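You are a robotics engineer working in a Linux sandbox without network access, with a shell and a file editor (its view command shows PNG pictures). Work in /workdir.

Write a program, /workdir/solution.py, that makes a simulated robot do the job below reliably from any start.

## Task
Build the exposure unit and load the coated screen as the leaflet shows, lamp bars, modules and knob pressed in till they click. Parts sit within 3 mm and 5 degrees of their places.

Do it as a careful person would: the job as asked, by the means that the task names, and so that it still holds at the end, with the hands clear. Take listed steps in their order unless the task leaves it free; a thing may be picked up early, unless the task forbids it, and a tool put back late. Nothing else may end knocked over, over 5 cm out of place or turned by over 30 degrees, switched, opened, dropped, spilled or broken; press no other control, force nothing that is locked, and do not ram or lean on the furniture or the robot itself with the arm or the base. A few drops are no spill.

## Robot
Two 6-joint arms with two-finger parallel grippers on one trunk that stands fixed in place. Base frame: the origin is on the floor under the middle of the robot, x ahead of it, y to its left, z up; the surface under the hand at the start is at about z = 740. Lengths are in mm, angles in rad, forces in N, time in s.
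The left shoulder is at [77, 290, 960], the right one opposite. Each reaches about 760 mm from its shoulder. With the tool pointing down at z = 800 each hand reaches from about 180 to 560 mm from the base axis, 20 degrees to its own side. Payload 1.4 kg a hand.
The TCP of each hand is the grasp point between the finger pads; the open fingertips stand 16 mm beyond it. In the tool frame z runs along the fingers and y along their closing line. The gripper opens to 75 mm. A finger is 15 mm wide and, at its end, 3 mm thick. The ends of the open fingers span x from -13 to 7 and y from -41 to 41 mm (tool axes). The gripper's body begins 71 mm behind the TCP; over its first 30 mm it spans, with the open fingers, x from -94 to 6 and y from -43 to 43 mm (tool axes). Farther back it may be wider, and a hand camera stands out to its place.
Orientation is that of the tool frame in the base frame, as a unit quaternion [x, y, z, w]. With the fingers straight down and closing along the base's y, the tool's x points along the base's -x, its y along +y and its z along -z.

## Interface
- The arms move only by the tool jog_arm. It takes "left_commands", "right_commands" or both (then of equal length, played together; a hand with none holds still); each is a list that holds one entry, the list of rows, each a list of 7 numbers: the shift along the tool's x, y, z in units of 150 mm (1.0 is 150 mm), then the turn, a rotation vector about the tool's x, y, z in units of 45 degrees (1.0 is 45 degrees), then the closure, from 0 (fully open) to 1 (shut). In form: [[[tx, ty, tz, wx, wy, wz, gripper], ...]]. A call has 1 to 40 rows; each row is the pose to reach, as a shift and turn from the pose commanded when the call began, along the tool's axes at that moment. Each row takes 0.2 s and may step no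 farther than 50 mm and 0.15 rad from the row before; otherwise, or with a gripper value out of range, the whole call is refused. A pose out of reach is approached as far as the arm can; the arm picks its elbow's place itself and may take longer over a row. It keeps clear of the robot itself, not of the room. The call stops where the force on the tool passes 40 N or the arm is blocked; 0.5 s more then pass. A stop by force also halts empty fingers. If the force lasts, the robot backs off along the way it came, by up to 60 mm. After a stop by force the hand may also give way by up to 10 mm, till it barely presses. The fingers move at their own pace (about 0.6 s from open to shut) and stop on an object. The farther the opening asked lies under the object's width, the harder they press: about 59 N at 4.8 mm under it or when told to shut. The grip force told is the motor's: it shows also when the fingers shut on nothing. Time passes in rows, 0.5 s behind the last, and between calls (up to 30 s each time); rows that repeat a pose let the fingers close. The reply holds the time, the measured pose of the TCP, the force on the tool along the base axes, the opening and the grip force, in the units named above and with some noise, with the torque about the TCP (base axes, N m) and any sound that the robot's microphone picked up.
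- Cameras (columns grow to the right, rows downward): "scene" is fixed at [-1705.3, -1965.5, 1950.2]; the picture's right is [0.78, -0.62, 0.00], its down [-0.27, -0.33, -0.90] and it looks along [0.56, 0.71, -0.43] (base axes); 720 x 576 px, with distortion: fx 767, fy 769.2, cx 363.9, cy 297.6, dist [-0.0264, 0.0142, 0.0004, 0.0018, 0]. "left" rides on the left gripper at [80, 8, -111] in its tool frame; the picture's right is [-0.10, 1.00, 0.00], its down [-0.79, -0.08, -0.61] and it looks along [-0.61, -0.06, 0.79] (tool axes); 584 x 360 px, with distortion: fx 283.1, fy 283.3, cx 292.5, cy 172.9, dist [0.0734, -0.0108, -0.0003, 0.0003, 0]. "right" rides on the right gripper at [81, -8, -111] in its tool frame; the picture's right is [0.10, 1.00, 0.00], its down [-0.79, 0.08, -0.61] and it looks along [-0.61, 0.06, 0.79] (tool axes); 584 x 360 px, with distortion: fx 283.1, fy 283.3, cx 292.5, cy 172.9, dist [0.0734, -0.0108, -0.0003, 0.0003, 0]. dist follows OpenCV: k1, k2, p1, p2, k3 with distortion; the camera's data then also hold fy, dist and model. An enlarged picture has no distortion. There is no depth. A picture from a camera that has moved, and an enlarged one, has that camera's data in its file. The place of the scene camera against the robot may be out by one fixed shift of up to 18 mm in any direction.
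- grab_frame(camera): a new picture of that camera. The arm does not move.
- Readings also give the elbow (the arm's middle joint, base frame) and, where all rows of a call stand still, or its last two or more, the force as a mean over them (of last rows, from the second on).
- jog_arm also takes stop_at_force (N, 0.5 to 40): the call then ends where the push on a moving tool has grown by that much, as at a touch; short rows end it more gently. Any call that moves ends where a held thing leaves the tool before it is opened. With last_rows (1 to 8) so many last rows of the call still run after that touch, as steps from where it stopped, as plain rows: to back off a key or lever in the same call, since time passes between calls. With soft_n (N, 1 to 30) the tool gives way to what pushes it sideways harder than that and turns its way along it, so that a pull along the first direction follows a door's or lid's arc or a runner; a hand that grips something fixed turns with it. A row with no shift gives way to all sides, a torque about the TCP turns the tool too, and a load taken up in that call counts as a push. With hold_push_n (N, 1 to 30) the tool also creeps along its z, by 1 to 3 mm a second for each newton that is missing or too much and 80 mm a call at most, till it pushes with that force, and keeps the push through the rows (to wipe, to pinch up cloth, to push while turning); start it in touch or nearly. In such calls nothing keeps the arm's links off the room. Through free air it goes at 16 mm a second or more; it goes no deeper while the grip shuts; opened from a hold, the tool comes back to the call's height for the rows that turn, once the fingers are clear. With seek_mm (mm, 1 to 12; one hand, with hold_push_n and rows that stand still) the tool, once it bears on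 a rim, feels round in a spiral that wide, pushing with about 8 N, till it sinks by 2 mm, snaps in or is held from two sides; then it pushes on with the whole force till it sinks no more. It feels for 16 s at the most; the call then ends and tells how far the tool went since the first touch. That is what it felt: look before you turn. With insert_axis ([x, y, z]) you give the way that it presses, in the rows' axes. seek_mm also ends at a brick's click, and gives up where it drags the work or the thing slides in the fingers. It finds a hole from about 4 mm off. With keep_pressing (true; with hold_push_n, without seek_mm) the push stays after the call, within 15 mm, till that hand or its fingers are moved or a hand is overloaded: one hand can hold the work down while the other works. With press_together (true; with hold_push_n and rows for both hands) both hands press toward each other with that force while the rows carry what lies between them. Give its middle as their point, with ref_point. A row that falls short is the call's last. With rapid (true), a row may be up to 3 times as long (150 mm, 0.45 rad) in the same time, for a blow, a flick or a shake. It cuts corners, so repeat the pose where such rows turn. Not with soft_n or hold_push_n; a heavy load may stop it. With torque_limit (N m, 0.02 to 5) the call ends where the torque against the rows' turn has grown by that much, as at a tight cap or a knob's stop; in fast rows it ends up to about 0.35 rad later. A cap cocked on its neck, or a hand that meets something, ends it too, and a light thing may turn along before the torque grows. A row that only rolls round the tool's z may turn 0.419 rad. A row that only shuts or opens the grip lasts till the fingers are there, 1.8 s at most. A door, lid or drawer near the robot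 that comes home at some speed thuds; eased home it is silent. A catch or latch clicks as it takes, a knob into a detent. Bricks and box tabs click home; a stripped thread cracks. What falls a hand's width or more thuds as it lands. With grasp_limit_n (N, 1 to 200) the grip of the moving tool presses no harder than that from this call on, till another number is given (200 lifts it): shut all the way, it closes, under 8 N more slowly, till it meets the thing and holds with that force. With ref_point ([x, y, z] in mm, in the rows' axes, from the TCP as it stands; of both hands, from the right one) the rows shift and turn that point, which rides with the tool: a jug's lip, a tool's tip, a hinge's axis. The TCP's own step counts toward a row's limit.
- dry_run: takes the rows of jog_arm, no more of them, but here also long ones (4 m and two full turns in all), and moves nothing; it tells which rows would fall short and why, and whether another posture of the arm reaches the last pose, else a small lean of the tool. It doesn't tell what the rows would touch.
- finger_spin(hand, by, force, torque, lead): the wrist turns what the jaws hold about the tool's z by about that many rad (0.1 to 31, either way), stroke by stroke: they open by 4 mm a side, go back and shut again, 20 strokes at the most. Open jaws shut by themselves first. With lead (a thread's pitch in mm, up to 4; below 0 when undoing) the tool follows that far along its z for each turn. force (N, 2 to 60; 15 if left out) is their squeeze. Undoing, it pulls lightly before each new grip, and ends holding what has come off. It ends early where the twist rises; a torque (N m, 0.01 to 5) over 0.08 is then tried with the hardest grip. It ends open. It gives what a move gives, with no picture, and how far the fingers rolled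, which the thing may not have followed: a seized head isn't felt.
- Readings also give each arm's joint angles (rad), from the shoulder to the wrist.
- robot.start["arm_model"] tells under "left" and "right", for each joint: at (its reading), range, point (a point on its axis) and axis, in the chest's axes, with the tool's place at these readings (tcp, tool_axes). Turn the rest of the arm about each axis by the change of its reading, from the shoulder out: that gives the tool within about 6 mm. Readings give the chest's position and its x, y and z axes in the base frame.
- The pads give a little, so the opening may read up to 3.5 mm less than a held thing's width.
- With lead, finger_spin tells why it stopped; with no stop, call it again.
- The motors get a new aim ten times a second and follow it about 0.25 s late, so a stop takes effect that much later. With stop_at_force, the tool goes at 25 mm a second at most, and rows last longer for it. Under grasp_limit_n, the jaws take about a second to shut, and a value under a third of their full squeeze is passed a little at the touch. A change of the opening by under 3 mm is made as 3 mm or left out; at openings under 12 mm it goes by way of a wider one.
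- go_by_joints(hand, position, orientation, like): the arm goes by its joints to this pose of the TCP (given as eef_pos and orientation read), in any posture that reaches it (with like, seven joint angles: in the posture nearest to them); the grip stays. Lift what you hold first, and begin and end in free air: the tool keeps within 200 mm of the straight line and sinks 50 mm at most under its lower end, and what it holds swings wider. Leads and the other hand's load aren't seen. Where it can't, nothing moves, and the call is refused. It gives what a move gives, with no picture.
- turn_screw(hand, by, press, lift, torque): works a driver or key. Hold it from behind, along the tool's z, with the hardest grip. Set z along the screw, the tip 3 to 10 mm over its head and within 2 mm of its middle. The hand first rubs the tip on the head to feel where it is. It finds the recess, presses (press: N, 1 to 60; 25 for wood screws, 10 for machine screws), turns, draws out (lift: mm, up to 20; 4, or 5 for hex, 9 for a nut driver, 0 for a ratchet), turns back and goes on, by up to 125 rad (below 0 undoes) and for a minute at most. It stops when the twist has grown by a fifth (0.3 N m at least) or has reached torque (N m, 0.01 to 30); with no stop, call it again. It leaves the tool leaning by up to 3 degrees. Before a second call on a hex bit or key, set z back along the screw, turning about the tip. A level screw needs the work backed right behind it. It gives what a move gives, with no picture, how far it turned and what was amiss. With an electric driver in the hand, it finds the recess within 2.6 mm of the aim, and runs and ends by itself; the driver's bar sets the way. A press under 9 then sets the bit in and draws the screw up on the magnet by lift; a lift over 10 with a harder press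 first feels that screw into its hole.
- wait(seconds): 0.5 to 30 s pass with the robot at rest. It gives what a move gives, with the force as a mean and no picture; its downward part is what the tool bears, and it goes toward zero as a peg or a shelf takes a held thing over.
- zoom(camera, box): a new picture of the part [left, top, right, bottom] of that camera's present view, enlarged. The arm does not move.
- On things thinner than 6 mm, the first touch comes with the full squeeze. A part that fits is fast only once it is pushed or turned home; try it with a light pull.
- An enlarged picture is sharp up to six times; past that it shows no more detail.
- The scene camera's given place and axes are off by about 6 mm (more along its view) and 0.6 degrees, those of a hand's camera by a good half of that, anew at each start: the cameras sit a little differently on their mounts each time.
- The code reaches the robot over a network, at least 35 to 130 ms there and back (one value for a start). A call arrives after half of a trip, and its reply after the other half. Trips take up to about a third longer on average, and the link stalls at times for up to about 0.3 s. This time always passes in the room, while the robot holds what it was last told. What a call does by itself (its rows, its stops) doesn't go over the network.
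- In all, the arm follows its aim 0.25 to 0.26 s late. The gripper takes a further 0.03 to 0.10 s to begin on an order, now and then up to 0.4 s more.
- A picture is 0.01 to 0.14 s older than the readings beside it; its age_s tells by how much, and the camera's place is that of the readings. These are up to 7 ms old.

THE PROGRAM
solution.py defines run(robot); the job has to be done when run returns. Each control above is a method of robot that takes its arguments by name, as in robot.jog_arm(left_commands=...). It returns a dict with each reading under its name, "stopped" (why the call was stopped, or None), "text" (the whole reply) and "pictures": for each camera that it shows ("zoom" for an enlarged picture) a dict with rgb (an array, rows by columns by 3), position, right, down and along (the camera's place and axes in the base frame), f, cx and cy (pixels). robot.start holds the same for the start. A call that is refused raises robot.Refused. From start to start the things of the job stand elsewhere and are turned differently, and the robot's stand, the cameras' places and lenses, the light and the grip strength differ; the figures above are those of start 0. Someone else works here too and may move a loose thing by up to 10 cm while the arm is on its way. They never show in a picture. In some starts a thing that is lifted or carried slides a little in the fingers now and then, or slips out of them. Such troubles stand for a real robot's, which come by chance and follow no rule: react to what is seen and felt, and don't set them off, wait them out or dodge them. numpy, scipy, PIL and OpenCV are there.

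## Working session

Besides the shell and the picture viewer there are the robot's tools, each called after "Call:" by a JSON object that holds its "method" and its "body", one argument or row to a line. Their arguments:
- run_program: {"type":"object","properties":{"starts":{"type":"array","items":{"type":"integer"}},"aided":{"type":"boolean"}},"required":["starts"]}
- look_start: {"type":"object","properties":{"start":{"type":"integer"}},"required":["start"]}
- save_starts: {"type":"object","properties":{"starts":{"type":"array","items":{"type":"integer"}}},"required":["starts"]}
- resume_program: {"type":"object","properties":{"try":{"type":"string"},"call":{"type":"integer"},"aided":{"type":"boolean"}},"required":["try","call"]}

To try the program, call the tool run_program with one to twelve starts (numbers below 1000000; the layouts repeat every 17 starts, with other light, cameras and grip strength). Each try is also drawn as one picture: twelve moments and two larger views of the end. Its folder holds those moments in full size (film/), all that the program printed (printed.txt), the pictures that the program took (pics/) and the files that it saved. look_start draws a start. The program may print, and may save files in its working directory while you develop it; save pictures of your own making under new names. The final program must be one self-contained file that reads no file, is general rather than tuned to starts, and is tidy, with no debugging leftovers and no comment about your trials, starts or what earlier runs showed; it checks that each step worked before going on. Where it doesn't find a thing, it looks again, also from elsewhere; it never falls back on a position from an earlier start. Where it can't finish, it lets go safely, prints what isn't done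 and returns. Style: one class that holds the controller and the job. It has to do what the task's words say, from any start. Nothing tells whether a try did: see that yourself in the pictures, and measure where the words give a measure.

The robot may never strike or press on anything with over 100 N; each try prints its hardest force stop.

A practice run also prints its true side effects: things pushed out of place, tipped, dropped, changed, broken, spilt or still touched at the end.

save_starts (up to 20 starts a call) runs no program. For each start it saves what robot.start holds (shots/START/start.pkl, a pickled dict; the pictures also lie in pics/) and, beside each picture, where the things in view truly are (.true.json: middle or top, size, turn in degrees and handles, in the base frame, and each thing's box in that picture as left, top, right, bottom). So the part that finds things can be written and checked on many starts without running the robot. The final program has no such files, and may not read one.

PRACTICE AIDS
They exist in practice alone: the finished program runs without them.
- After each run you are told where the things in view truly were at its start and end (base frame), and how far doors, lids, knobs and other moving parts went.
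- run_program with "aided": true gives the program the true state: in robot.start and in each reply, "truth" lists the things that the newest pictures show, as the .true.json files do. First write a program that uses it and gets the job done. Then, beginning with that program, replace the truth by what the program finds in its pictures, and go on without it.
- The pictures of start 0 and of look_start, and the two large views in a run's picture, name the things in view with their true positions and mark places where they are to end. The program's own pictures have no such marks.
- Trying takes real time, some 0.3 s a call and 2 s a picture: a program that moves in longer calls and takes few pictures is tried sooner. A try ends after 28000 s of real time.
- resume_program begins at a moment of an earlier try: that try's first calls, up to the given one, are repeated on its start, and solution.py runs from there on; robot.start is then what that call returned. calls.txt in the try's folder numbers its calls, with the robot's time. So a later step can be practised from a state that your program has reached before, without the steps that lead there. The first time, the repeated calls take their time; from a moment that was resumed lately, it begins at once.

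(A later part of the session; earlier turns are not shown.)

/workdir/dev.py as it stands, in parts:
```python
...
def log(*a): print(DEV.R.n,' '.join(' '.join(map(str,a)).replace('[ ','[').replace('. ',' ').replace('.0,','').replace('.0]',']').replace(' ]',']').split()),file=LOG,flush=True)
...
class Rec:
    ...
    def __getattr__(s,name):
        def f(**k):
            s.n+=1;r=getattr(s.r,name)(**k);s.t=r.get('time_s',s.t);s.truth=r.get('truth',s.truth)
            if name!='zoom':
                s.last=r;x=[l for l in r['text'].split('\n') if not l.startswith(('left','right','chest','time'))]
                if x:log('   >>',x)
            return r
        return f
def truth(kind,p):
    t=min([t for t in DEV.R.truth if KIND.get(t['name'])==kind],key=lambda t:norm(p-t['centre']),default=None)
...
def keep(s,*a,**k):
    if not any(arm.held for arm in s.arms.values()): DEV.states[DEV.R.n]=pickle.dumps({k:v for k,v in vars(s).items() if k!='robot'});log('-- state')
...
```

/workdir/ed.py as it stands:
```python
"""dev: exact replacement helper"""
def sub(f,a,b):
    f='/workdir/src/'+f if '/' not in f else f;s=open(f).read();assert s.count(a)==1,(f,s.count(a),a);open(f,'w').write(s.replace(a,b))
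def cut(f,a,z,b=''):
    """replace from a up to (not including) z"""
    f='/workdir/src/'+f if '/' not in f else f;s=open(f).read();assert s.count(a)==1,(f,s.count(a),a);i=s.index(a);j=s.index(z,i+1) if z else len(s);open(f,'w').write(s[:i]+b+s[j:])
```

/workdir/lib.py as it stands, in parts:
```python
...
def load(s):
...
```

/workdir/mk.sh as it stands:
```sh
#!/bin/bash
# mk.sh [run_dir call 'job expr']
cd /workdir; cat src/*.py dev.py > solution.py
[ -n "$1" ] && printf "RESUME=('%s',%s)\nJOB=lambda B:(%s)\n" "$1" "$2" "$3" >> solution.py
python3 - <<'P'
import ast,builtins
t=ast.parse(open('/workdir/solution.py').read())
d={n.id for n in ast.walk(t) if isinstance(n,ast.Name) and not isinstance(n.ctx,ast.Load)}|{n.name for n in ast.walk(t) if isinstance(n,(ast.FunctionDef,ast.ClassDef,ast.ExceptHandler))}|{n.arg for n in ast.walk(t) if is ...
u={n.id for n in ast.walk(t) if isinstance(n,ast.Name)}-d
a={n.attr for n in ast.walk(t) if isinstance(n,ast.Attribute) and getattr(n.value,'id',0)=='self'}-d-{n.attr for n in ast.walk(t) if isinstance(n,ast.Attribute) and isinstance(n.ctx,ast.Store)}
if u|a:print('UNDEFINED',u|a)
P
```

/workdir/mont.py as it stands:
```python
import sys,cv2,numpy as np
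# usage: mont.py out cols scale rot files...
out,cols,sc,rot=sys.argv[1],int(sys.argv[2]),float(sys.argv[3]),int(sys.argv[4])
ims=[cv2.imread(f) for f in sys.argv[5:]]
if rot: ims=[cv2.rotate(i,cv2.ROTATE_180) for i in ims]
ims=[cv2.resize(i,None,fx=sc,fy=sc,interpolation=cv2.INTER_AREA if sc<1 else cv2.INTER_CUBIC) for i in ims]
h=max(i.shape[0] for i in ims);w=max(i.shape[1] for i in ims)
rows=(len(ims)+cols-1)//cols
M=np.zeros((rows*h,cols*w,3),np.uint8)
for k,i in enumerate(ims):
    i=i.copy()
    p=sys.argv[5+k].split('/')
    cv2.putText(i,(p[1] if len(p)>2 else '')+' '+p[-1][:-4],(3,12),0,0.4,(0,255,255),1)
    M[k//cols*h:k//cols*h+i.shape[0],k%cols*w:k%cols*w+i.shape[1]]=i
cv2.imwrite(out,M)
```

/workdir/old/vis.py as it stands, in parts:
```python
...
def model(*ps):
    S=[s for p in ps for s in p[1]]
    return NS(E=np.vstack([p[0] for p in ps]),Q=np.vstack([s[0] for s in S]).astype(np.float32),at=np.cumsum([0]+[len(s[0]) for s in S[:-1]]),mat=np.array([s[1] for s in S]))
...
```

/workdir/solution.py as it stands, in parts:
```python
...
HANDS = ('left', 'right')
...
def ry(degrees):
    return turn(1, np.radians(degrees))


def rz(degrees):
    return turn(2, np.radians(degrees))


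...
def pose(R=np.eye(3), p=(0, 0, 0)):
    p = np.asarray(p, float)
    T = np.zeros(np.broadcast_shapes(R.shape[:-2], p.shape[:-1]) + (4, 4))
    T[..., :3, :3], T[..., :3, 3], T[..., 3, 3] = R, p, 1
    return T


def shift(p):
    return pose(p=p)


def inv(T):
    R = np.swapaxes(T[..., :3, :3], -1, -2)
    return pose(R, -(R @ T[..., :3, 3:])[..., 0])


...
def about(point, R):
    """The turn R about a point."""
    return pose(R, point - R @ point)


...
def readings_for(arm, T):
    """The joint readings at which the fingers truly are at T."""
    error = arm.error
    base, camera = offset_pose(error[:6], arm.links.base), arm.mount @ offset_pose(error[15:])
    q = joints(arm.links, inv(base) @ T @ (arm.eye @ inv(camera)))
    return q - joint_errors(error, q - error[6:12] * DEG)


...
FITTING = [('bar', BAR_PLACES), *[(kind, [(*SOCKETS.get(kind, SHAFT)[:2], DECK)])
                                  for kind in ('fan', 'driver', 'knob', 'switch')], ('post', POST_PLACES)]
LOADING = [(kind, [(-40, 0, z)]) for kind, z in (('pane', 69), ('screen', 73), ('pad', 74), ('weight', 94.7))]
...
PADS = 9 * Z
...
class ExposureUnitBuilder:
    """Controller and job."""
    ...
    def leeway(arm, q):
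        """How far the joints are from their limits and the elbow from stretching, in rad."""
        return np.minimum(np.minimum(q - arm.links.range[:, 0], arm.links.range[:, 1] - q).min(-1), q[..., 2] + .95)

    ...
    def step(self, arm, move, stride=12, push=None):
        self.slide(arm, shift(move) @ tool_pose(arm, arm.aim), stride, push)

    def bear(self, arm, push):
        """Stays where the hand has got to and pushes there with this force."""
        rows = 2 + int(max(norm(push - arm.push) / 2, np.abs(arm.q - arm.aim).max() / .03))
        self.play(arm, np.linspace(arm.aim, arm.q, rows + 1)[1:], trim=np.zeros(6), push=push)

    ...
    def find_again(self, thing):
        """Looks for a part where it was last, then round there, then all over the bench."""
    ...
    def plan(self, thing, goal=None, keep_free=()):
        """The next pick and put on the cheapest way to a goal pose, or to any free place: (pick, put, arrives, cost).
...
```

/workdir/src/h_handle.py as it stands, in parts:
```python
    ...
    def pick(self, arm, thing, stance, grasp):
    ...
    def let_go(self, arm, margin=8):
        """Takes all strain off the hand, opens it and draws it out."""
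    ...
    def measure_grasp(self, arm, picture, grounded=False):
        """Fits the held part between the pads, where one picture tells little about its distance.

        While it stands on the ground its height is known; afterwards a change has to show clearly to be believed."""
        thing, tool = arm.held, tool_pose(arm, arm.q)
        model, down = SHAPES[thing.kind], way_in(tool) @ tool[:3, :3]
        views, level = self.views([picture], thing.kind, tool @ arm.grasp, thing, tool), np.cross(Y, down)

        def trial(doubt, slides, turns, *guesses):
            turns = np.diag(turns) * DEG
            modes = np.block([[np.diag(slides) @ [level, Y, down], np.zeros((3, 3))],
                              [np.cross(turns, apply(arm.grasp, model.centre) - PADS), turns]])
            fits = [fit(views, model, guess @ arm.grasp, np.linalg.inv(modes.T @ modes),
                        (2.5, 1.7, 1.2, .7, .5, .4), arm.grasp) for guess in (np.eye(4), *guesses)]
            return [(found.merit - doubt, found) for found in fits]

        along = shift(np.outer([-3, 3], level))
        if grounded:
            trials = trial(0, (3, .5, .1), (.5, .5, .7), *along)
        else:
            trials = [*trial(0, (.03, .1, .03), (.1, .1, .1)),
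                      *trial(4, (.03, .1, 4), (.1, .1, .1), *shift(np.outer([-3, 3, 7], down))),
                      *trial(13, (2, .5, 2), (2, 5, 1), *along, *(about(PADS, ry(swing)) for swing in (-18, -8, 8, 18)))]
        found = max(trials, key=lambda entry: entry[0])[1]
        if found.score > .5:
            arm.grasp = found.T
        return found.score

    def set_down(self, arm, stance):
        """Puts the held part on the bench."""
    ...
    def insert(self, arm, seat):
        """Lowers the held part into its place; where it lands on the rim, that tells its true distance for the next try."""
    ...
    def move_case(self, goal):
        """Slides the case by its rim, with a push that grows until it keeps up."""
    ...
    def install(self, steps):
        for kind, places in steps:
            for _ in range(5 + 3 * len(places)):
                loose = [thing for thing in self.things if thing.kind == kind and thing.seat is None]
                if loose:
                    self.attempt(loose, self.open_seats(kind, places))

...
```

```bash
cd /workdir && python3 mont.py m.png 2 1.4 1 runs/005_start1/pics/020_zoom.png runs/005_start1/pics/021_zoom.png; python3 - <<'P'
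import json,glob
for s in range(17):
    T={}
    for f in glob.glob(f'/workdir/shots/{s}/pics/*.true.json'):
        d=json.load(open(f))
        for t in (d if isinstance(d,list) else d.get('things',[])): T[t['name']]=t['yaw']
    print(s,[T.get(k) for k in('exposure unit case','cooling fan','switch module','lamp driver')],end='; ')
print(type(d),list(d)[:6] if isinstance(d,dict) else '')
P
```

```text
0 [-92.0, -161.0, -56.0, -149.0]; 1 [-92.0, -174.0, -173.0, 47.0]; 2 [-89.0, -84.0, -176.0, -25.0]; 3 [-94.0, -179.0, -94.0, -176.0]; 4 [-90.0, 68.0, 35.0, -49.0]; 5 [-89.0, -78.0, -21.0, 8.0]; 6 [-90.0, 93.0, 112.0, -94.0]; 7 [-89.0, 44.0, 133.0, 28.0]; 8 [-90.0, -147.0, -155.0, -103.0]; 9 [0.0, 13.0, 138.0, 147.0]; 10 [0.0, 52.0, -74.0, -104.0]; 11 [-88.0, 3.0, 58.0, -167.0]; 12 [-100.0, 90.0, 5.0, -44.0]; 13 [20.0, 167.0, -16.0, -115.0]; 14 [-90.0, -115.0, 145.0, 133.0]; 15 [90.0, -168.0, -96.0, 22.0]; 16 [-86.0, -49.0, 169.0, 44.0]; <class 'dict'> ['time_s', 'things']
```

View /workdir/m.png

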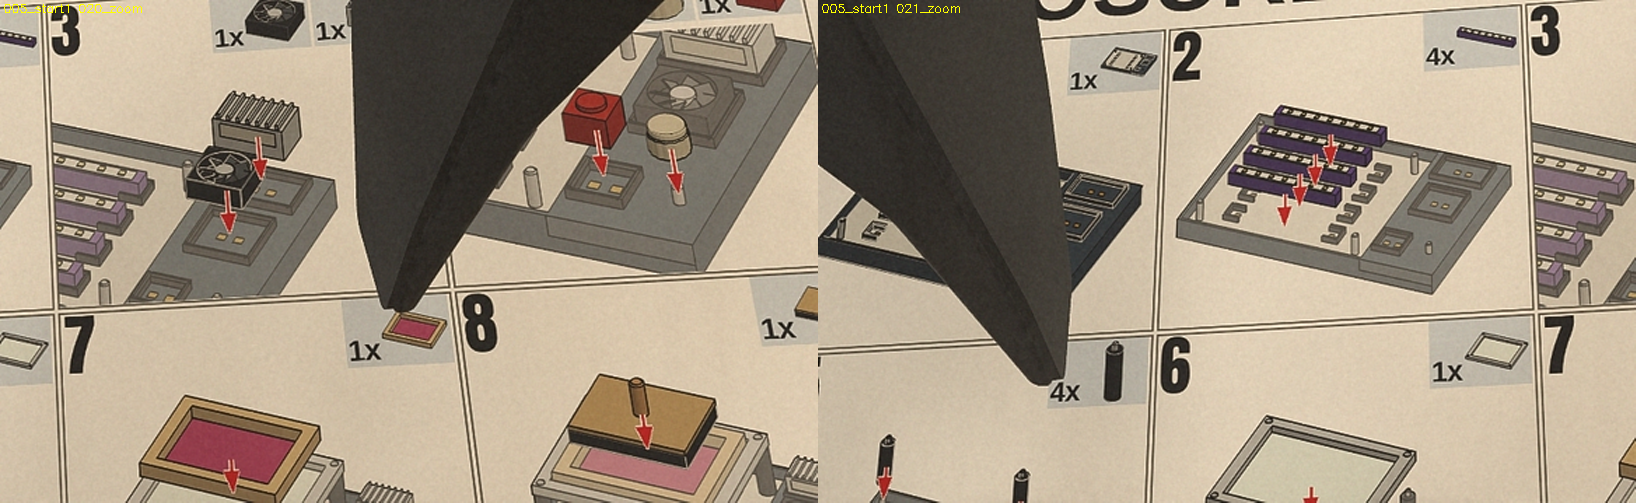

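```bash
cd /workdir && python3 - <<'P'
from ed import *
sub('h_handle.py',"""*trial(13, (2, .5, 2), (2, 5, 1), *along, *(about(PADS, ry(swing)) for swing in (-18, -8, 8, 18)))]""",
"""*trial(13, (2 if model.size[0] > 100 else .03, .5, 2), (2, 5, 1),
                             *(about(PADS, ry(swing)) for swing in (-18, -8, 8, 18)))]""")
sub('h_handle.py',"""        along = shift(np.outer([-3, 3], level))
""","")
sub('h_handle.py',"(.5, .5, .7), *along)","(.5, .5, .7), *shift(np.outer([-3, 3], level)))")
sub('/workdir/dev.py',"""            return r
        return f
def truth""","""            elif 'heard' in r['text']:log('>>zoom',r['text'][-60:])
            return r
        return f
def truth""")
P
cat > x3.py <<'P'
def press(self,arm):
    c=self.clicks
    for f in (9,14,19,24,28):
        if c==self.clicks:self.bear(arm,-f*Z)
    self.bear(arm,0*Z)
    if c<self.clicks:
        for f in(2,4):self.bear(arm,f*Z)
        return True
    for f in(2,4,4,4):self.bear(arm,f*Z)
    return False
ExposureUnitBuilder.press_home=press
def xjob(B):
    for kind,places in FITTING[1:5]:
        for _ in range(4):
            t=[t for t in B.things if t.kind==kind][0];seat=shift(places[0]);P=B.plan(t,B.case.T@seat);arm=B.arms[HANDS[P.pick['arm']]]
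            B.pick(arm,t,P.pick,P.put['grasp'])
            if P.arrives:break
            B.set_down(arm,P.put);B.find_again(t)
        try:B.insert(arm,seat)
        except Setback:
            B.step(arm,30*Z,3,.2*Z)
            seat=max((seat@pose(rz(a)) for a in(90,-90)),key=lambda s:B.leeway(arm,readings_for(arm,B.case.T@s@inv(arm.grasp))))
            try:B.insert(arm,seat)
            except Setback:B.step(arm,-8*Z,2);B.let_go(arm);t.seat=seat
        keep(B)
    B.install(FITTING[5:]);B.move_case(shift(70*X)@B.case.T);B.install(LOADING)
P
./mk.sh 017_start3 361 'xjob(B)'; cat x3.py >> solution.py
```

```text
UNDEFINED {'xjob'}
```

Call:
{"method": "resume_program", "body": {
  "try": "017_start3",
  "call": 361,
  "aided": true
}}

```text
start 3: the program ran to its end; ended at 1264 s after 462 calls; force stops 0; side effects: none; picture: runs/020_start3/film.png
truly, at the start (base frame, mm): exposure unit case middle [482.0, 48.0, 759.0], turned -94.0 degrees; corner post middle [387.0, 280.0, 780.0], turned 60.0 degrees; corner post middle [436.0, 266.0, 780.0], turned -89.0 degrees; corner post middle [314.0, 384.0, 771.0], turned -28.0 degrees; corner post middle [316.0, 233.0, 771.0], turned 72.0 degrees; framed glass pane middle [587.0, 412.0, 755.0], turned -79.0 degrees; coated screen middle [408.0, 393.0, 758.0], turned -89.0 degrees; pressure pad middle [623.0, -194.0, 780.0], turned -89.0 degrees; ring weight middle [658.0, -320.0, 760.0], turned -12.0 degrees; lamp bar middle [538.0, -196.0, 757.0], turned -89.0 degrees; lamp bar middle [338.0, -146.0, 757.0], turned 103.0 degrees; lamp bar middle [450.0, -198.0, 757.0], turned -89.0 degrees; lamp bar middle [406.0, -198.0, 757.0], turned -89.0 degrees; lamp driver middle [337.0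, -379.0, 764.0], turned -176.0 degrees; cooling fan middle [481.0, -293.0, 758.0], turned -179.0 degrees; switch module middle [554.0, -330.0, 760.0], turned -94.0 degrees
truly, at the end (base frame, mm): exposure unit case middle [407.0, 51.0, 759.0], turned -93.0 degrees; corner post middle [485.0, 172.0, 783.0], turned 73.0 degrees; corner post middle [343.0, 181.0, 783.0], turned 86.0 degrees; corner post middle [475.0, 1.0, 783.0], turned 148.0 degrees; corner post middle [334.0, 9.0, 783.0], turned -20.0 degrees; framed glass pane middle [587.0, 412.0, 755.0], turned -79.0 degrees; coated screen middle [408.0, 393.0, 758.0], turned -89.0 degrees; pressure pad middle [623.0, -194.0, 780.0], turned -89.0 degrees; ring weight middle [658.0, -320.0, 760.0], turned -12.0 degrees; lamp bar middle [391.0, 92.0, 760.0], turned -93.0 degrees; lamp bar middle [463.0, 88.0, 760.0], turned 87.0 degrees; lamp bar middle [355.0, 94.0, 760.0], turned -93.0 degrees; lamp bar middle [427.0, 90.0, 760.0], turned -93.0 degrees; lamp driver middle [469.0, -53.0, 781.0], turned -93.0 degrees; cooling fan middle [413.0, -50.0, 776.0], turned 86.0 degrees; switch module middle [340.0, -28.0, 785.0], turned -3.0 degrees
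Traceback (most recent call last):
  File "solution.py", line 1718, in dev_run
    job(B)
    ~~~^^^
  File "solution.py", line 1723, in <lambda>
    JOB=lambda B:(xjob(B))
                  ~~~~^^^
  File "solution.py", line 1749, in xjob
    B.install(FITTING[5:]);B.move_case(shift(70*X)@B.case.T);B.install(LOADING)
                           ~~~~~~~~~~~^^^^^^^^^^^^^^^^^^^^^^
  File "solution.py", line 1681, in g
    try:r=f(s,*a,**k)
          ~^^^^^^^^^^
  File "solution.py", line 1574, in move_case
    self.find_case()
    ~~~~~~~~~~~~~~^^
  File "solution.py", line 1681, in g
    try:r=f(s,*a,**k)
          ~^^^^^^^^^^
  File "solution.py", line 1287, in find_case
    raise Setback('the case is not in view')
<run_path>.Setback: the case is not in view
```

```bash
cd /workdir; grep -v '^ ' runs/020_start3/log.txt | cut -c1-110 | head -130
```

```text
361 plan fan 0.7 r@[483 -295 773] tilt7 ask0 m16 -> r@[417 -49 790] tilt7 ask0 m8
364 refit fan 1.00 n94 [0.6 0.4 -0.1 0.6 -0 0.2]
364 correct [-0 0.7 -0.5 0.5 -0 -0.2]
368 grasp 0.98 n67 [0.3 0.1 0 -0.1 -0.6 -0]
370 picked fan w 39.1 sag [-1.1 -1 -5.9 -0.1 0.4 0.1]
370 insert
373 see 0.72/0.94 [1.8 0.3 18.9 -0.2 -0.3 0.3] true [415 -50 795] y177 T1
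375 see 0.71/0.93 [0.7 0.2 10.1 0.2 -0.5 -0.2] true [414 -50 786] y177 T1
377 see 0.76/0.92 [0.8 0.4 10.1 0.1 -0.2 0.1] true [414 -50 786] y177 T1
379 see 0.70/0.92 [0.3 0.5 10.2 0.1 -0 -0.1] true [414 -50 786] y177 T1
381 bear -4 [0 -0.3 -0.7 0.3 0.1 -0.2] true [413 -50 776] y177 T1 F [0.4, -0.2, 4] w 39.1
382 grasp 0.58 n49 [0 0.1 0 -0 -0 0]
382 see 0.58/0.90 [-0.3 0.3 0.3 0.2 -0.1 0] true [413 -50 776] y177 T1
384 bear -9 [0.8 0.5 -0.2 0.5 -0.1 -0] true [414 -50 776] y177 T1 F [2.6, 2.3, 8.7] w 39.1
385 bear -14 [0.5 0.3 -1.4 0.7 0.1 -0] true [414 -50 776] y177 T1 F [-1 0 14] w 39.1
386 bear -19 [-0.3 0.7 -2.5 0.9 0.2 0.1] true [414 -50 776] y177 T1 F [-0.3, -1.6, 18.5] w 39.1
387 bear -24 [-1.1 0.9 -3.5 1 0.5 0.1] true [414 -50 776] y177 T1 F [-2.6, -1.3, 24] w 39.1
388 bear -28 [-0.8 1.1 -4 1.1 0.4 0.1] true [414 -50 776] y177 T1 F [-2.1, -2 28.1] w 39.1
389 bear 0 [0.7 -0.3 0.9 0.8 -0 0.2] true [414 -50 776] y177 T1 F [4.6, 4.5, 2] w 39.1
390 bear 2 [1.6 -1.9 2.5 0.6 -0.2 0.2] true [414 -50 777] y177 T1 F [2.2, 1.5, -1.6] w 39.1
391 bear 4 [1.9 -3.8 9.3 0.3 -0.3 0] true [414 -52 783] y177 T1 F [-1.3, 0 -2.7] w 39.1
392 bear 4 [2.6 -5.8 15.5 -0.2 -0.6 0.2] true [416 -54 790] y177 T1 F [0.2, 0.5, -0.7] w 39.1
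393 bear 4 [4.3 -7.8 22.6 -0.6 -1.4 0.3] true [417 -56 797] y177 T2 F [1.5, 1.3, -0.4] w 39.1
393 SETBACK in insert the fan does not go in
394 insert
397 grasp 0.52 n67 [0 -0 0 0 -0 -0.]
397 see 0.52/0.82 [2 0.5 19.1 -0.3 -0.5 0.3] true [416 -49 795] y87 T1
399 grasp 0.38 n67 [0 0 0 0 0 0.]
399 see 0.38/0.83 [-0.4 0.9 10.7 -0.1 -0.2 0.2] true [413 -49 786] y87 T1
401 grasp 0.40 n67 [0 0 0 0 0 0.]
401 see 0.40/0.81 [0.4 0.5 10.2 0 -0.1 0] true [414 -50 786] y87 T1
403 bear -4 [0.3 -1.1 -0.5 -0.2 -0.2 0.4] true [414 -50 776] y87 T1 F [-9 -5.5, 4.4] w 39.1
404 grasp 0.36 n49 [0 0 0 0 0 0.]
404 refit case 0.79 n404 [-2.2 -2.8 -0.6 -0.1 0.3 0.1]
404 see 0.36/0.79 [0.3 0.1 0.7 0 -0.2 0.2] true [414 -50 776] y87 T1
406 bear -9 [1.9 0.1 -0.5 0.1 -0.5 0.2] true [414 -50 776] y87 T1 F [-4.8, -1.6, 9.3] w 39.1
407 bear -14 [2 -0 -1.6 0.1 -0.6 0.1] true [414 -50 776] y87 T1 F [1.4, 2.1, 14.6] w 39.1
408 bear -19 [1.9 -0.5 -2.5 -0.2 -0.4 0.1] true [414 -50 776] y87 T1 F [-3.7, -1.8, 18.2] w 39.1
409 bear -24 [2.6 -0.1 -2.3 -0 -0.6 0.1] true [414 -50 776] y87 T1 F [1 0.8, 23.7] w 39.1
410 bear -28 [1.9 -0.5 -3.3 -0.1 -0.5 0.1] true [414 -50 776] y87 T1 F [0.5, 1.3, 26.7] w 39.1
411 bear 0 [0.6 0.3 1.8 0.2 -0.3 0] true [414 -50 777] y87 T1 F [-3.3, -1.6, -0.4] w 39.1
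412 bear 2 [0.1 0.8 5.9 0.2 -0.1 0.1] true [414 -50 780] y87 T1 F [-1 -0.7, -1] w 39.1
413 bear 4 [-1.3 1 14.2 0.2 0.3 0] true [412 -50 788] y87 T2 F [2 1.5, -1.2] w 39.1
414 bear 4 [-3.5 -0.3 23.5 0.4 0.7 -0] true [410 -50 798] y87 T2 F [-7.5, -4.2, -0.4] w 39.1
415 bear 4 [-5.1 -1 30.5 0.6 1.1 -0.2] true [408 -50 805] y87 T2 F [-6.9, -3.8, -0.9] w 39.1
415 SETBACK in insert the fan does not go in
417 bear 0 [-4.1 -0.2 27.6 0.9 0.8 -0.1] true [409 -50 802] y87 T2 F [-4.6, -1.8, 0.1] w 39.1
419 -- state
419 plan driver 1.6 r@[338 -383 776] tilt7 ask0 m16 -> r@[473 -55 793] tilt7 ask0 m8
422 refit driver 0.97 n160 [-0.4 0.7 -0.1 0 0.3 0.2]
422 correct [-1.3 0.9 -0.1 -0 0.6 0]
426 grasp 0.98 n91 [-0.4 0 0.1 0.2 0 0.2]
428 picked driver w 29.2 sag [-3 1.3 -4.8 0.3 0.4 0.4]
428 insert
431 see 0.93/0.85 [1.6 -0.3 18.7 -0.5 -0.2 0] true [471 -53 800] y-93 T0
433 see 0.92/0.85 [0.2 1.2 9.2 0.2 -0.1 0.3] true [469 -52 790] y-93 T0
435 see 0.92/0.86 [-0.3 0.4 10.5 0 -0.2 -0.1] true [469 -53 792] y-93 T0
437 bear -4 [0.3 -1.3 0.3 -0.1 -0.3 -0.2] true [469 -53 782] y-93 T0 F [-4.2, -2.7, 2.8] w 29.2
438 see 0.89/0.85 [-0.1 0.1 0.9 0.1 -0.3 0] true [469 -53 782] y-93 T0
440 bear -9 [0 -0.8 -0 0 -0.2 -0.1] true [469 -53 782] y-93 T0 F [-4 -2.3, 8.8] w 29.2
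441 bear -14 [0.2 -0.8 -0.6 0.2 -0.4 0.1] true [469 -53 782] y-93 T0 F [2.3, 1.7, 13.5] w 29.2
442 >> ['heard: snap']
442 bear -19 [-0.3 -0.8 -2.9 0.1 -0.1 0.2] true [470 -53 781] y-93 T0 F [-3.6, -1.5, 17.7] w 29.2
443 bear 0 [1.2 -0.4 1.5 0.2 -0.6 0.2] true [470 -53 781] y-93 T0 F [0 1.1, -3.5] w 29.2
444 bear 2 [1.6 -0.7 1.2 0.3 -0.7 0.1] true [470 -53 781] y-93 T0 F [-4.6, -1.3, -1.9] w 29.2
445 bear 4 [2.1 -0.8 1.7 0.3 -0.9 0.1] true [470 -53 781] y-93 T0 F [7.1, 5 -3.2] w 29.2
446 bear 0 [1.5 -0.7 1.2 0.3 -0.7 0.1] true [470 -53 781] y-93 T0 F [5.8, 3.7, 0.4] w 29.2
448 -- state
448 plan knob 0.7 r@[347 -315 768] tilt7 ask0 m16 -> r@[342 -70 785] tilt7 ask0 m8
451 refit knob 1.00 n56 [0.2 0.7 0.4 0.4 -0.3 0.9]
451 correct [-1.1 1.7 -0.3 0.6 0 0.7]
455 grasp 1.00 n30 [0.1 0.1 0 0 -0.5 0]
457 picked knob w 20.6 sag [-2.8 -0.2 -3 -0.1 0.5 0.5]
457 insert
461 see 0.93/0.82 [1.9 -0.7 26.5 -0.4 -0.6 0.3]
463 refit case 0.78 n255 [-0.7 -0.4 0.2 0.2 0.4 -0.1]
463 see 0.93/0.78 [-0.1 -0.3 12.9 -0.1 0.1 -0.2]
465 bear -4 [0 -2.9 5.7 -0.6 0 0.1] F [-1.3, 0.6, 1.3] w 20.6
466 refit case 0.73 n270 [-0.8 -2.9 -0.3 0.2 0.4 -0.2]
466 see 0.95/0.73 [0.4 -0.6 6.3 -0.6 0 0.2]
468 bear -9 [0.7 -1.1 -0.3 -0.7 -0.2 0.6] F [0 1.4, 8] w 20.6
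469 bear -14 [-0 -1.5 -0.7 -0.8 -0.1 0.7] F [-0.6, 0.4, 13.7] w 20.6
470 >> ['heard: snap']
470 bear -19 [0.1 -1.4 -2.2 -0.9 -0.4 0.9] F [1.4, 1.5, 17.7] w 20.6
471 bear 0 [1.3 0.7 -0.3 -0.3 -0.7 1.3] F [1.2, 0.2, 1.3] w 20.6
472 bear 2 [1.3 0.8 0.3 0 -0.8 1.6] F [4.1, 2.8, -2.1] w 20.6
473 bear 4 [1.5 1 0.3 0.1 -0.9 2] F [-0.8, 0.1, -3.7] w 20.6
474 bear 0 [0.7 0.6 0.3 0.1 -0.9 2.5] F [0.1, 2.4, -1] w 20.6
476 -- state
476 plan switch 1.1 r@[556 -335 773] tilt7 ask0 m16 -> r@[344 -28 790] tilt7 ask0 m8
479 refit switch 1.00 n77 [-0.3 1.7 0.3 -0 -0.1 0.1]
479 correct [-1.2 3.6 0.6 -0 0.2 -0.1]
483 grasp 1.00 n47 [-1.1 0 -0.2 -0.3 0 0.3]
485 picked switch w 23.0 sag [-0.9 0.7 -7.9 0.2 0.6 0.4]
485 insert
489 refit case 0.79 n304 [-1.6 -1.2 0.6 -0.2 0.2 0]
489 see 0.98/0.79 [2.4 0.2 20.4 0.2 -0.7 0] true [343 -28 799] y87 T1
491 refit case 0.77 n259 [-1.5 -1 0.6 -0.1 0.1 0]
491 see 0.98/0.77 [-0.2 -0.7 9.1 -0.2 0 -0.1] true [341 -29 788] y87 T0
493 refit case 0.74 n272 [-1.2 -2.4 -0.6 0 0 -0.3]
493 see 0.98/0.74 [0.7 0.7 9.8 -0.3 0.3 0.2] true [341 -27 787] y87 T0
495 refit case 0.77 n273 [-1.4 -1.8 -0.2 -0.1 0.2 -0]
495 see 0.98/0.77 [-0.2 0.7 9.3 0.3 0.1 0.1] true [341 -28 788] y87 T1
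497 bear -4 [1.2 0.5 4.7 0.4 -0.1 0] true [341 -28 784] y87 T1 F [1.9, 2 3.9] w 23.0
498 refit case 0.76 n251 [0.2 -1.6 -0.4 -0 0.1 -0.2]
498 see 0.98/0.76 [-0.1 0.1 5.2 0.2 0 0.2] true [341 -28 784] y87 T1
499 bear 0 [0.1 -1.4 5.8 -0 0.1 0.1] true [341 -28 784] y87 T1 F [-0.7, -0.3, -0.5] w 23.0
502 refit case 0.76 n271 [-1.9 -2 -0.4 -0.2 0.2 -0]
502 see 0.96/0.76 [4.1 -0.2 10.5 0.1 -0.6 -0.1] true [345 -29 789] y87 T1
504 see 0.98/0.80 [-2.6 -1.6 8 0 0 0.2] true [338 -30 787] y87 T0
506 refit case 0.79 n274 [-1.6 -2.2 -0.6 -0.2 0.3 -0]
506 see 0.97/0.79 [-2 0.9 10.6 -0 0.4 0.1] true [339 -27 789] y87 T0
508 refit case 0.76 n271 [-1 -2.7 -0.8 -0.1 0.1 -0.2]
508 see 0.98/0.76 [-0.1 1 9 -0.1 0.2 0] true [341 -27 787] y87 T0
510 refit case 0.72 n273 [-0.7 -2.1 -0.9 0.4 -0.5 -0.6]
510 see 0.95/0.72 [2.5 -0.9 11.6 -0.4 0.5 0.4] true [342 -28 788] y87 T1
512 refit case 0.77 n259 [-2 -1.3 0.1 -0.2 0.3 0]
512 see 0.98/0.77 [-0.3 -0.8 7 0.2 -0.4 -0.2] true [340 -29 786] y87 T1
514 bear -4 [1.4 -0.6 4 0.6 -0.5 -0.4] true [341 -28 784] y87 T1 F [-0.7, -1.2, 3.3] w 23.0
515 refit case 0.75 n258 [-0.2 -2.3 -0.8 -0.1 0.2 -0.2]
515 see 0.98/0.75 [-0.1 0.2 5.1 0.4 -0.4 -0.1] true [341 -28 784] y87 T1
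516 bear 0 [0.7 -0.3 5.8 0.5 -0.5 -0.2] true [341 -28 784] y87 T1 F [4.1, 6.3, -0.1] w 23.0
519 refit case 0.79 n268 [-1.2 -2.7 -0.4 -0.3 0.3 -0.2]
519 see 0.98/0.79 [1.7 -1.9 8.6 0 -0.3 0.1] true [342 -30 787] y87 T1
521 refit case 0.75 n274 [-1.3 -1.1 -1.6 0.7 -0.8 -0.7]
521 see 0.98/0.75 [1.5 -1.4 13.4 -0.8 0.8 0.6] true [341 -28 789] y87 T1
523 refit case 0.79 n268 [-1.4 -1.5 -0.5 -0.1 0.3 -0]
523 see 0.98/0.79 [0.7 2.3 7 1 -1 -0.7] true [341 -26 786] y86 T2
525 refit case 0.77 n260 [-2.2 -2 -0.9 -0.2 0.3 -0.1]
525 see 0.98/0.77 [-0.5 0.6 6.9 0.1 -0.2 -0.3] true [340 -28 785] y87 T1
```

```bash
cd /workdir && grep -v '^ ' runs/020_start3/log.txt | sed -n '131,$p' | grep -v -E 'refit case 0.[6-9]| see |correct|bear 0'| sed 's/ F \[.*//' | cut -c1-110 | head -90; python3 show.py 020_start3 382,404,466,498 2 1.3; python3 - <<'P'
import cv2,numpy as np
m=cv2.imread('/workdir/m.png').astype(float);cv2.imwrite('/workdir/m.png',(255*(m/255)**.7).astype(np.uint8))
P
```

```text
527 bear -4 [1.3 1 5.1 -0 -0.4 -0.3] true [341 -28 784] y87 T1
538 bear -4 [0.6 2 4.8 0.8 -0.4 0.1] true [341 -28 783] y87 T1
551 bear -4 [0.8 -0.8 5.2 0.2 -0.1 -0.1] true [341 -28 784] y87 T1
562 bear -4 [1.3 0.4 4.6 0.4 0.1 -0.4] true [341 -28 784] y87 T1
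577 bear -4 [0.5 1.2 3.6 -0.1 -0.2 0] true [340 -28 783] y87 T1
592 bear -4 [0.7 -0.6 4.4 0.6 0 -0.1] true [341 -28 783] y87 T1
596 SETBACK in insert the switch does not go in
597 insert
606 bear -4 [0.6 0.2 5.3 -0.2 -0.5 0] true [340 -28 784] y-3 T1
625 bear -4 [0.5 -1 4.3 -0.4 -0.2 -0] true [340 -28 784] y-3 T1
638 bear -4 [1.2 -0.9 3.8 -0.4 0.2 0.1] true [341 -28 784] y-3 T1
657 bear -4 [1.3 -0.8 3.4 -0.1 -0.6 0.2] true [340 -28 783] y-3 T2
668 bear -4 [0.8 -0.3 5.2 -0.1 -0.5 0.1] true [340 -27 784] y-3 T1
681 bear -4 [1.5 -0.6 4.2 0.3 -0.3 -0] true [340 -27 783] y-3 T1
694 bear -4 [2.7 -0.5 4 -0.2 0.5 -0] true [341 -28 783] y-3 T0
705 bear -4 [0.4 -0.5 4.6 -0.3 -0.9 -0.1] true [340 -28 783] y-4 T2
709 SETBACK in insert the switch does not go in
713 -- state
713 -- state
713 plan post 0.8 l@[439 265 790] tilt7 ask0 m16 -> l@[346 178 794] tilt7 ask0 m8
717 refit post 0.98 n82 [0.7 0.6 -0.4 0.4 -0 -1.1]
721 grasp 0.93 n30 [-0.2 -0.1 -0 0.2 -0.3 0]
723 picked post w 14.8 sag [-1.7 0.6 -7.8 0.1 0.7 0.1]
723 insert
737 bear -4 [-0.7 -2.2 15.7 -0.6 -0.1 0.2] true [343 180 800] y86 T0
742 -- state
742 plan post 0.8 l@[391 278 790] tilt7 ask0 m16 -> l@[488 171 794] tilt7 ask0 m8
745 refit post 0.96 n82 [-1.2 0.7 -0.5 -0.1 0.4 7.3]
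749 grasp 0.92 n30 [0.2 0.2 0 -0.7 -0.4 -0.2]
751 picked post w 14.9 sag [-3.1 2.2 -4.4 0.4 0.6 -0.1]
751 insert
760 bear -4 [-1.4 -2 10.4 -0.2 0.4 -0.1] true [485 172 795] y73 T1
765 -- state
765 plan post 0.8 l@[319 233 781] tilt7 ask0 m16 -> l@[338 8 794] tilt7 ask0 m8
769 refit post 0.89 n82 [1 1 -0.8 0.5 -0.1 1.8]
773 grasp 0.94 n32 [0.5 -0.1 0.1 0 -0.2 0]
775 picked post w 14.9 sag [-2.3 2 -5.9 0.2 0.7 0]
775 insert
782 bear -4 [-0.7 0.8 8.2 0.3 -0.1 -0.1] true [334 9 792] y-20 T1
787 -- state
787 plan post 1.3 l@[318 381 781] tilt14 ask0 m16 -> l@[479 3 794] tilt14 ask0 m8
790 refit post 0.81 n82 [0.5 0.5 -0.8 -0.5 -0.1 -2.7]
794 grasp 1.00 n28 [0.2 0.1 0.1 -0.3 -0.1 -0.2]
796 picked post w 15.0 sag [-3.7 1.7 -4.3 0.2 0.4 0.2]
796 insert
810 bear -4 [-0.3 0.7 10.2 0.7 -0.1 -0.2] true [475 1 794] y147 T0
815 -- state
815 move_case [410.3 50 740] y-93.1 T0.0 -> [480.3 50 740] y-93.1 T0.0
823 SETBACK in find_case the case is not in view
Traceback (most recent call last):
<run_path>.Setback: the case is not in view
823 end; cpu 38
```

View /workdir/m.png

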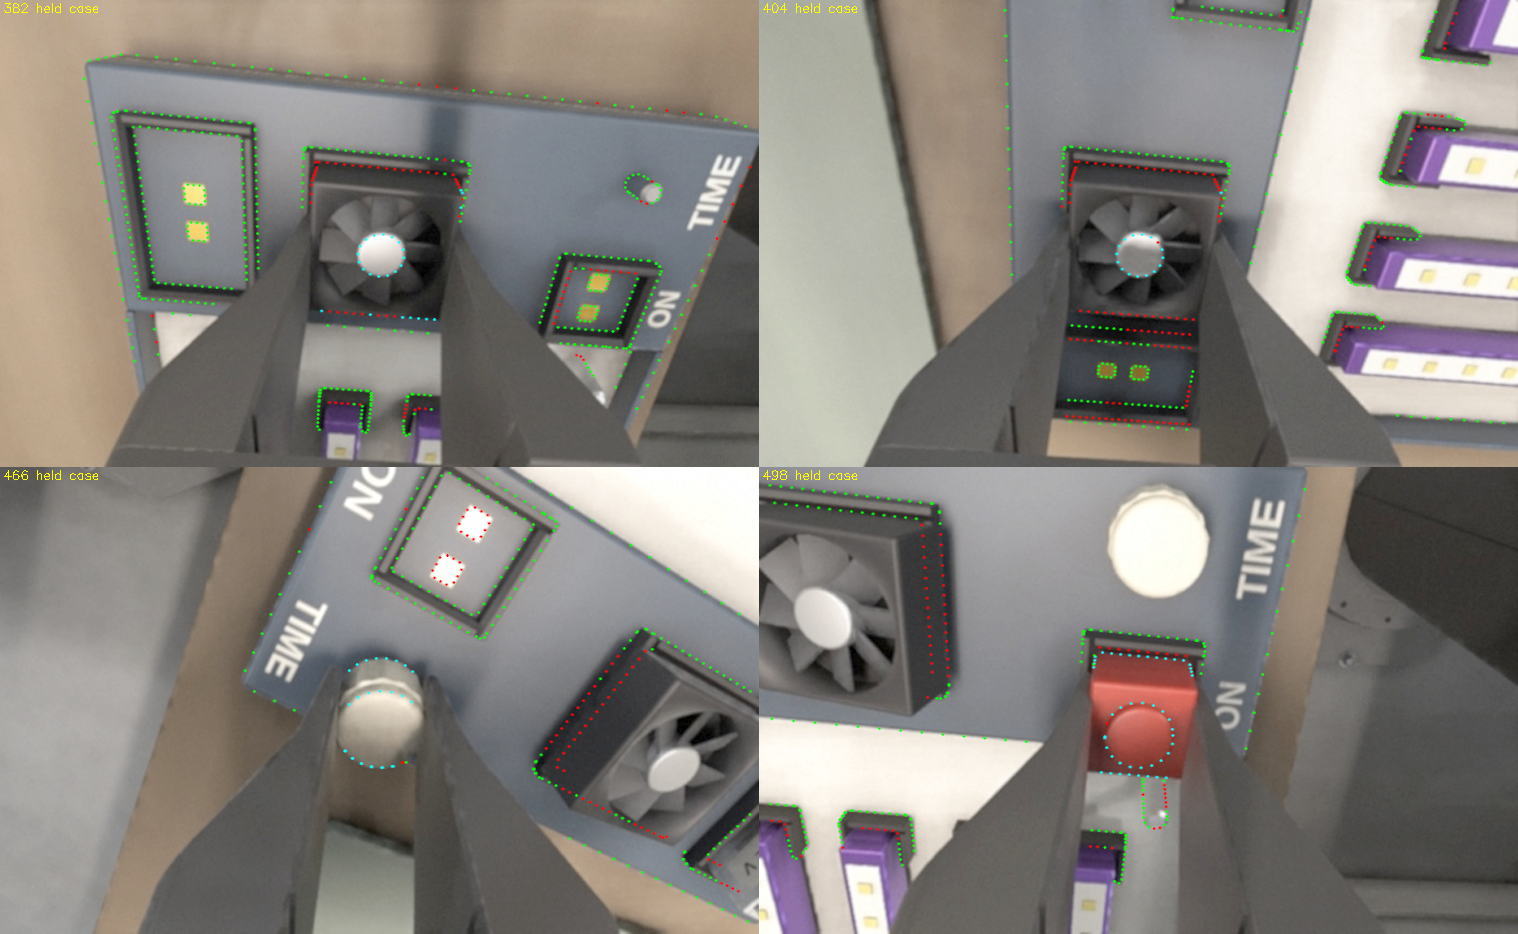

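```bash
cd /workdir && python3 - <<'P'
import pickle,cv2,numpy as np
D=pickle.load(open('runs/020_start3/dev.pkl','rb'));print([n for n in D['pics'] if n>800])
ims=[cv2.imdecode(D['pics'][n][0],1) for n in (483,498,607,461)]+[cv2.imread('runs/005_start1/pics/027_zoom.png'),cv2.imdecode(D['pics'][max(D['pics'])][0],1)]
m=np.vstack([np.hstack(ims[:3]),np.hstack(ims[3:])]).astype(float);cv2.imwrite('m.png',(255*(m/255)**.7).astype(np.uint8))
P
```

```text
[802, 804, 806, 808, 811, 817, 819, 821, 823]
```

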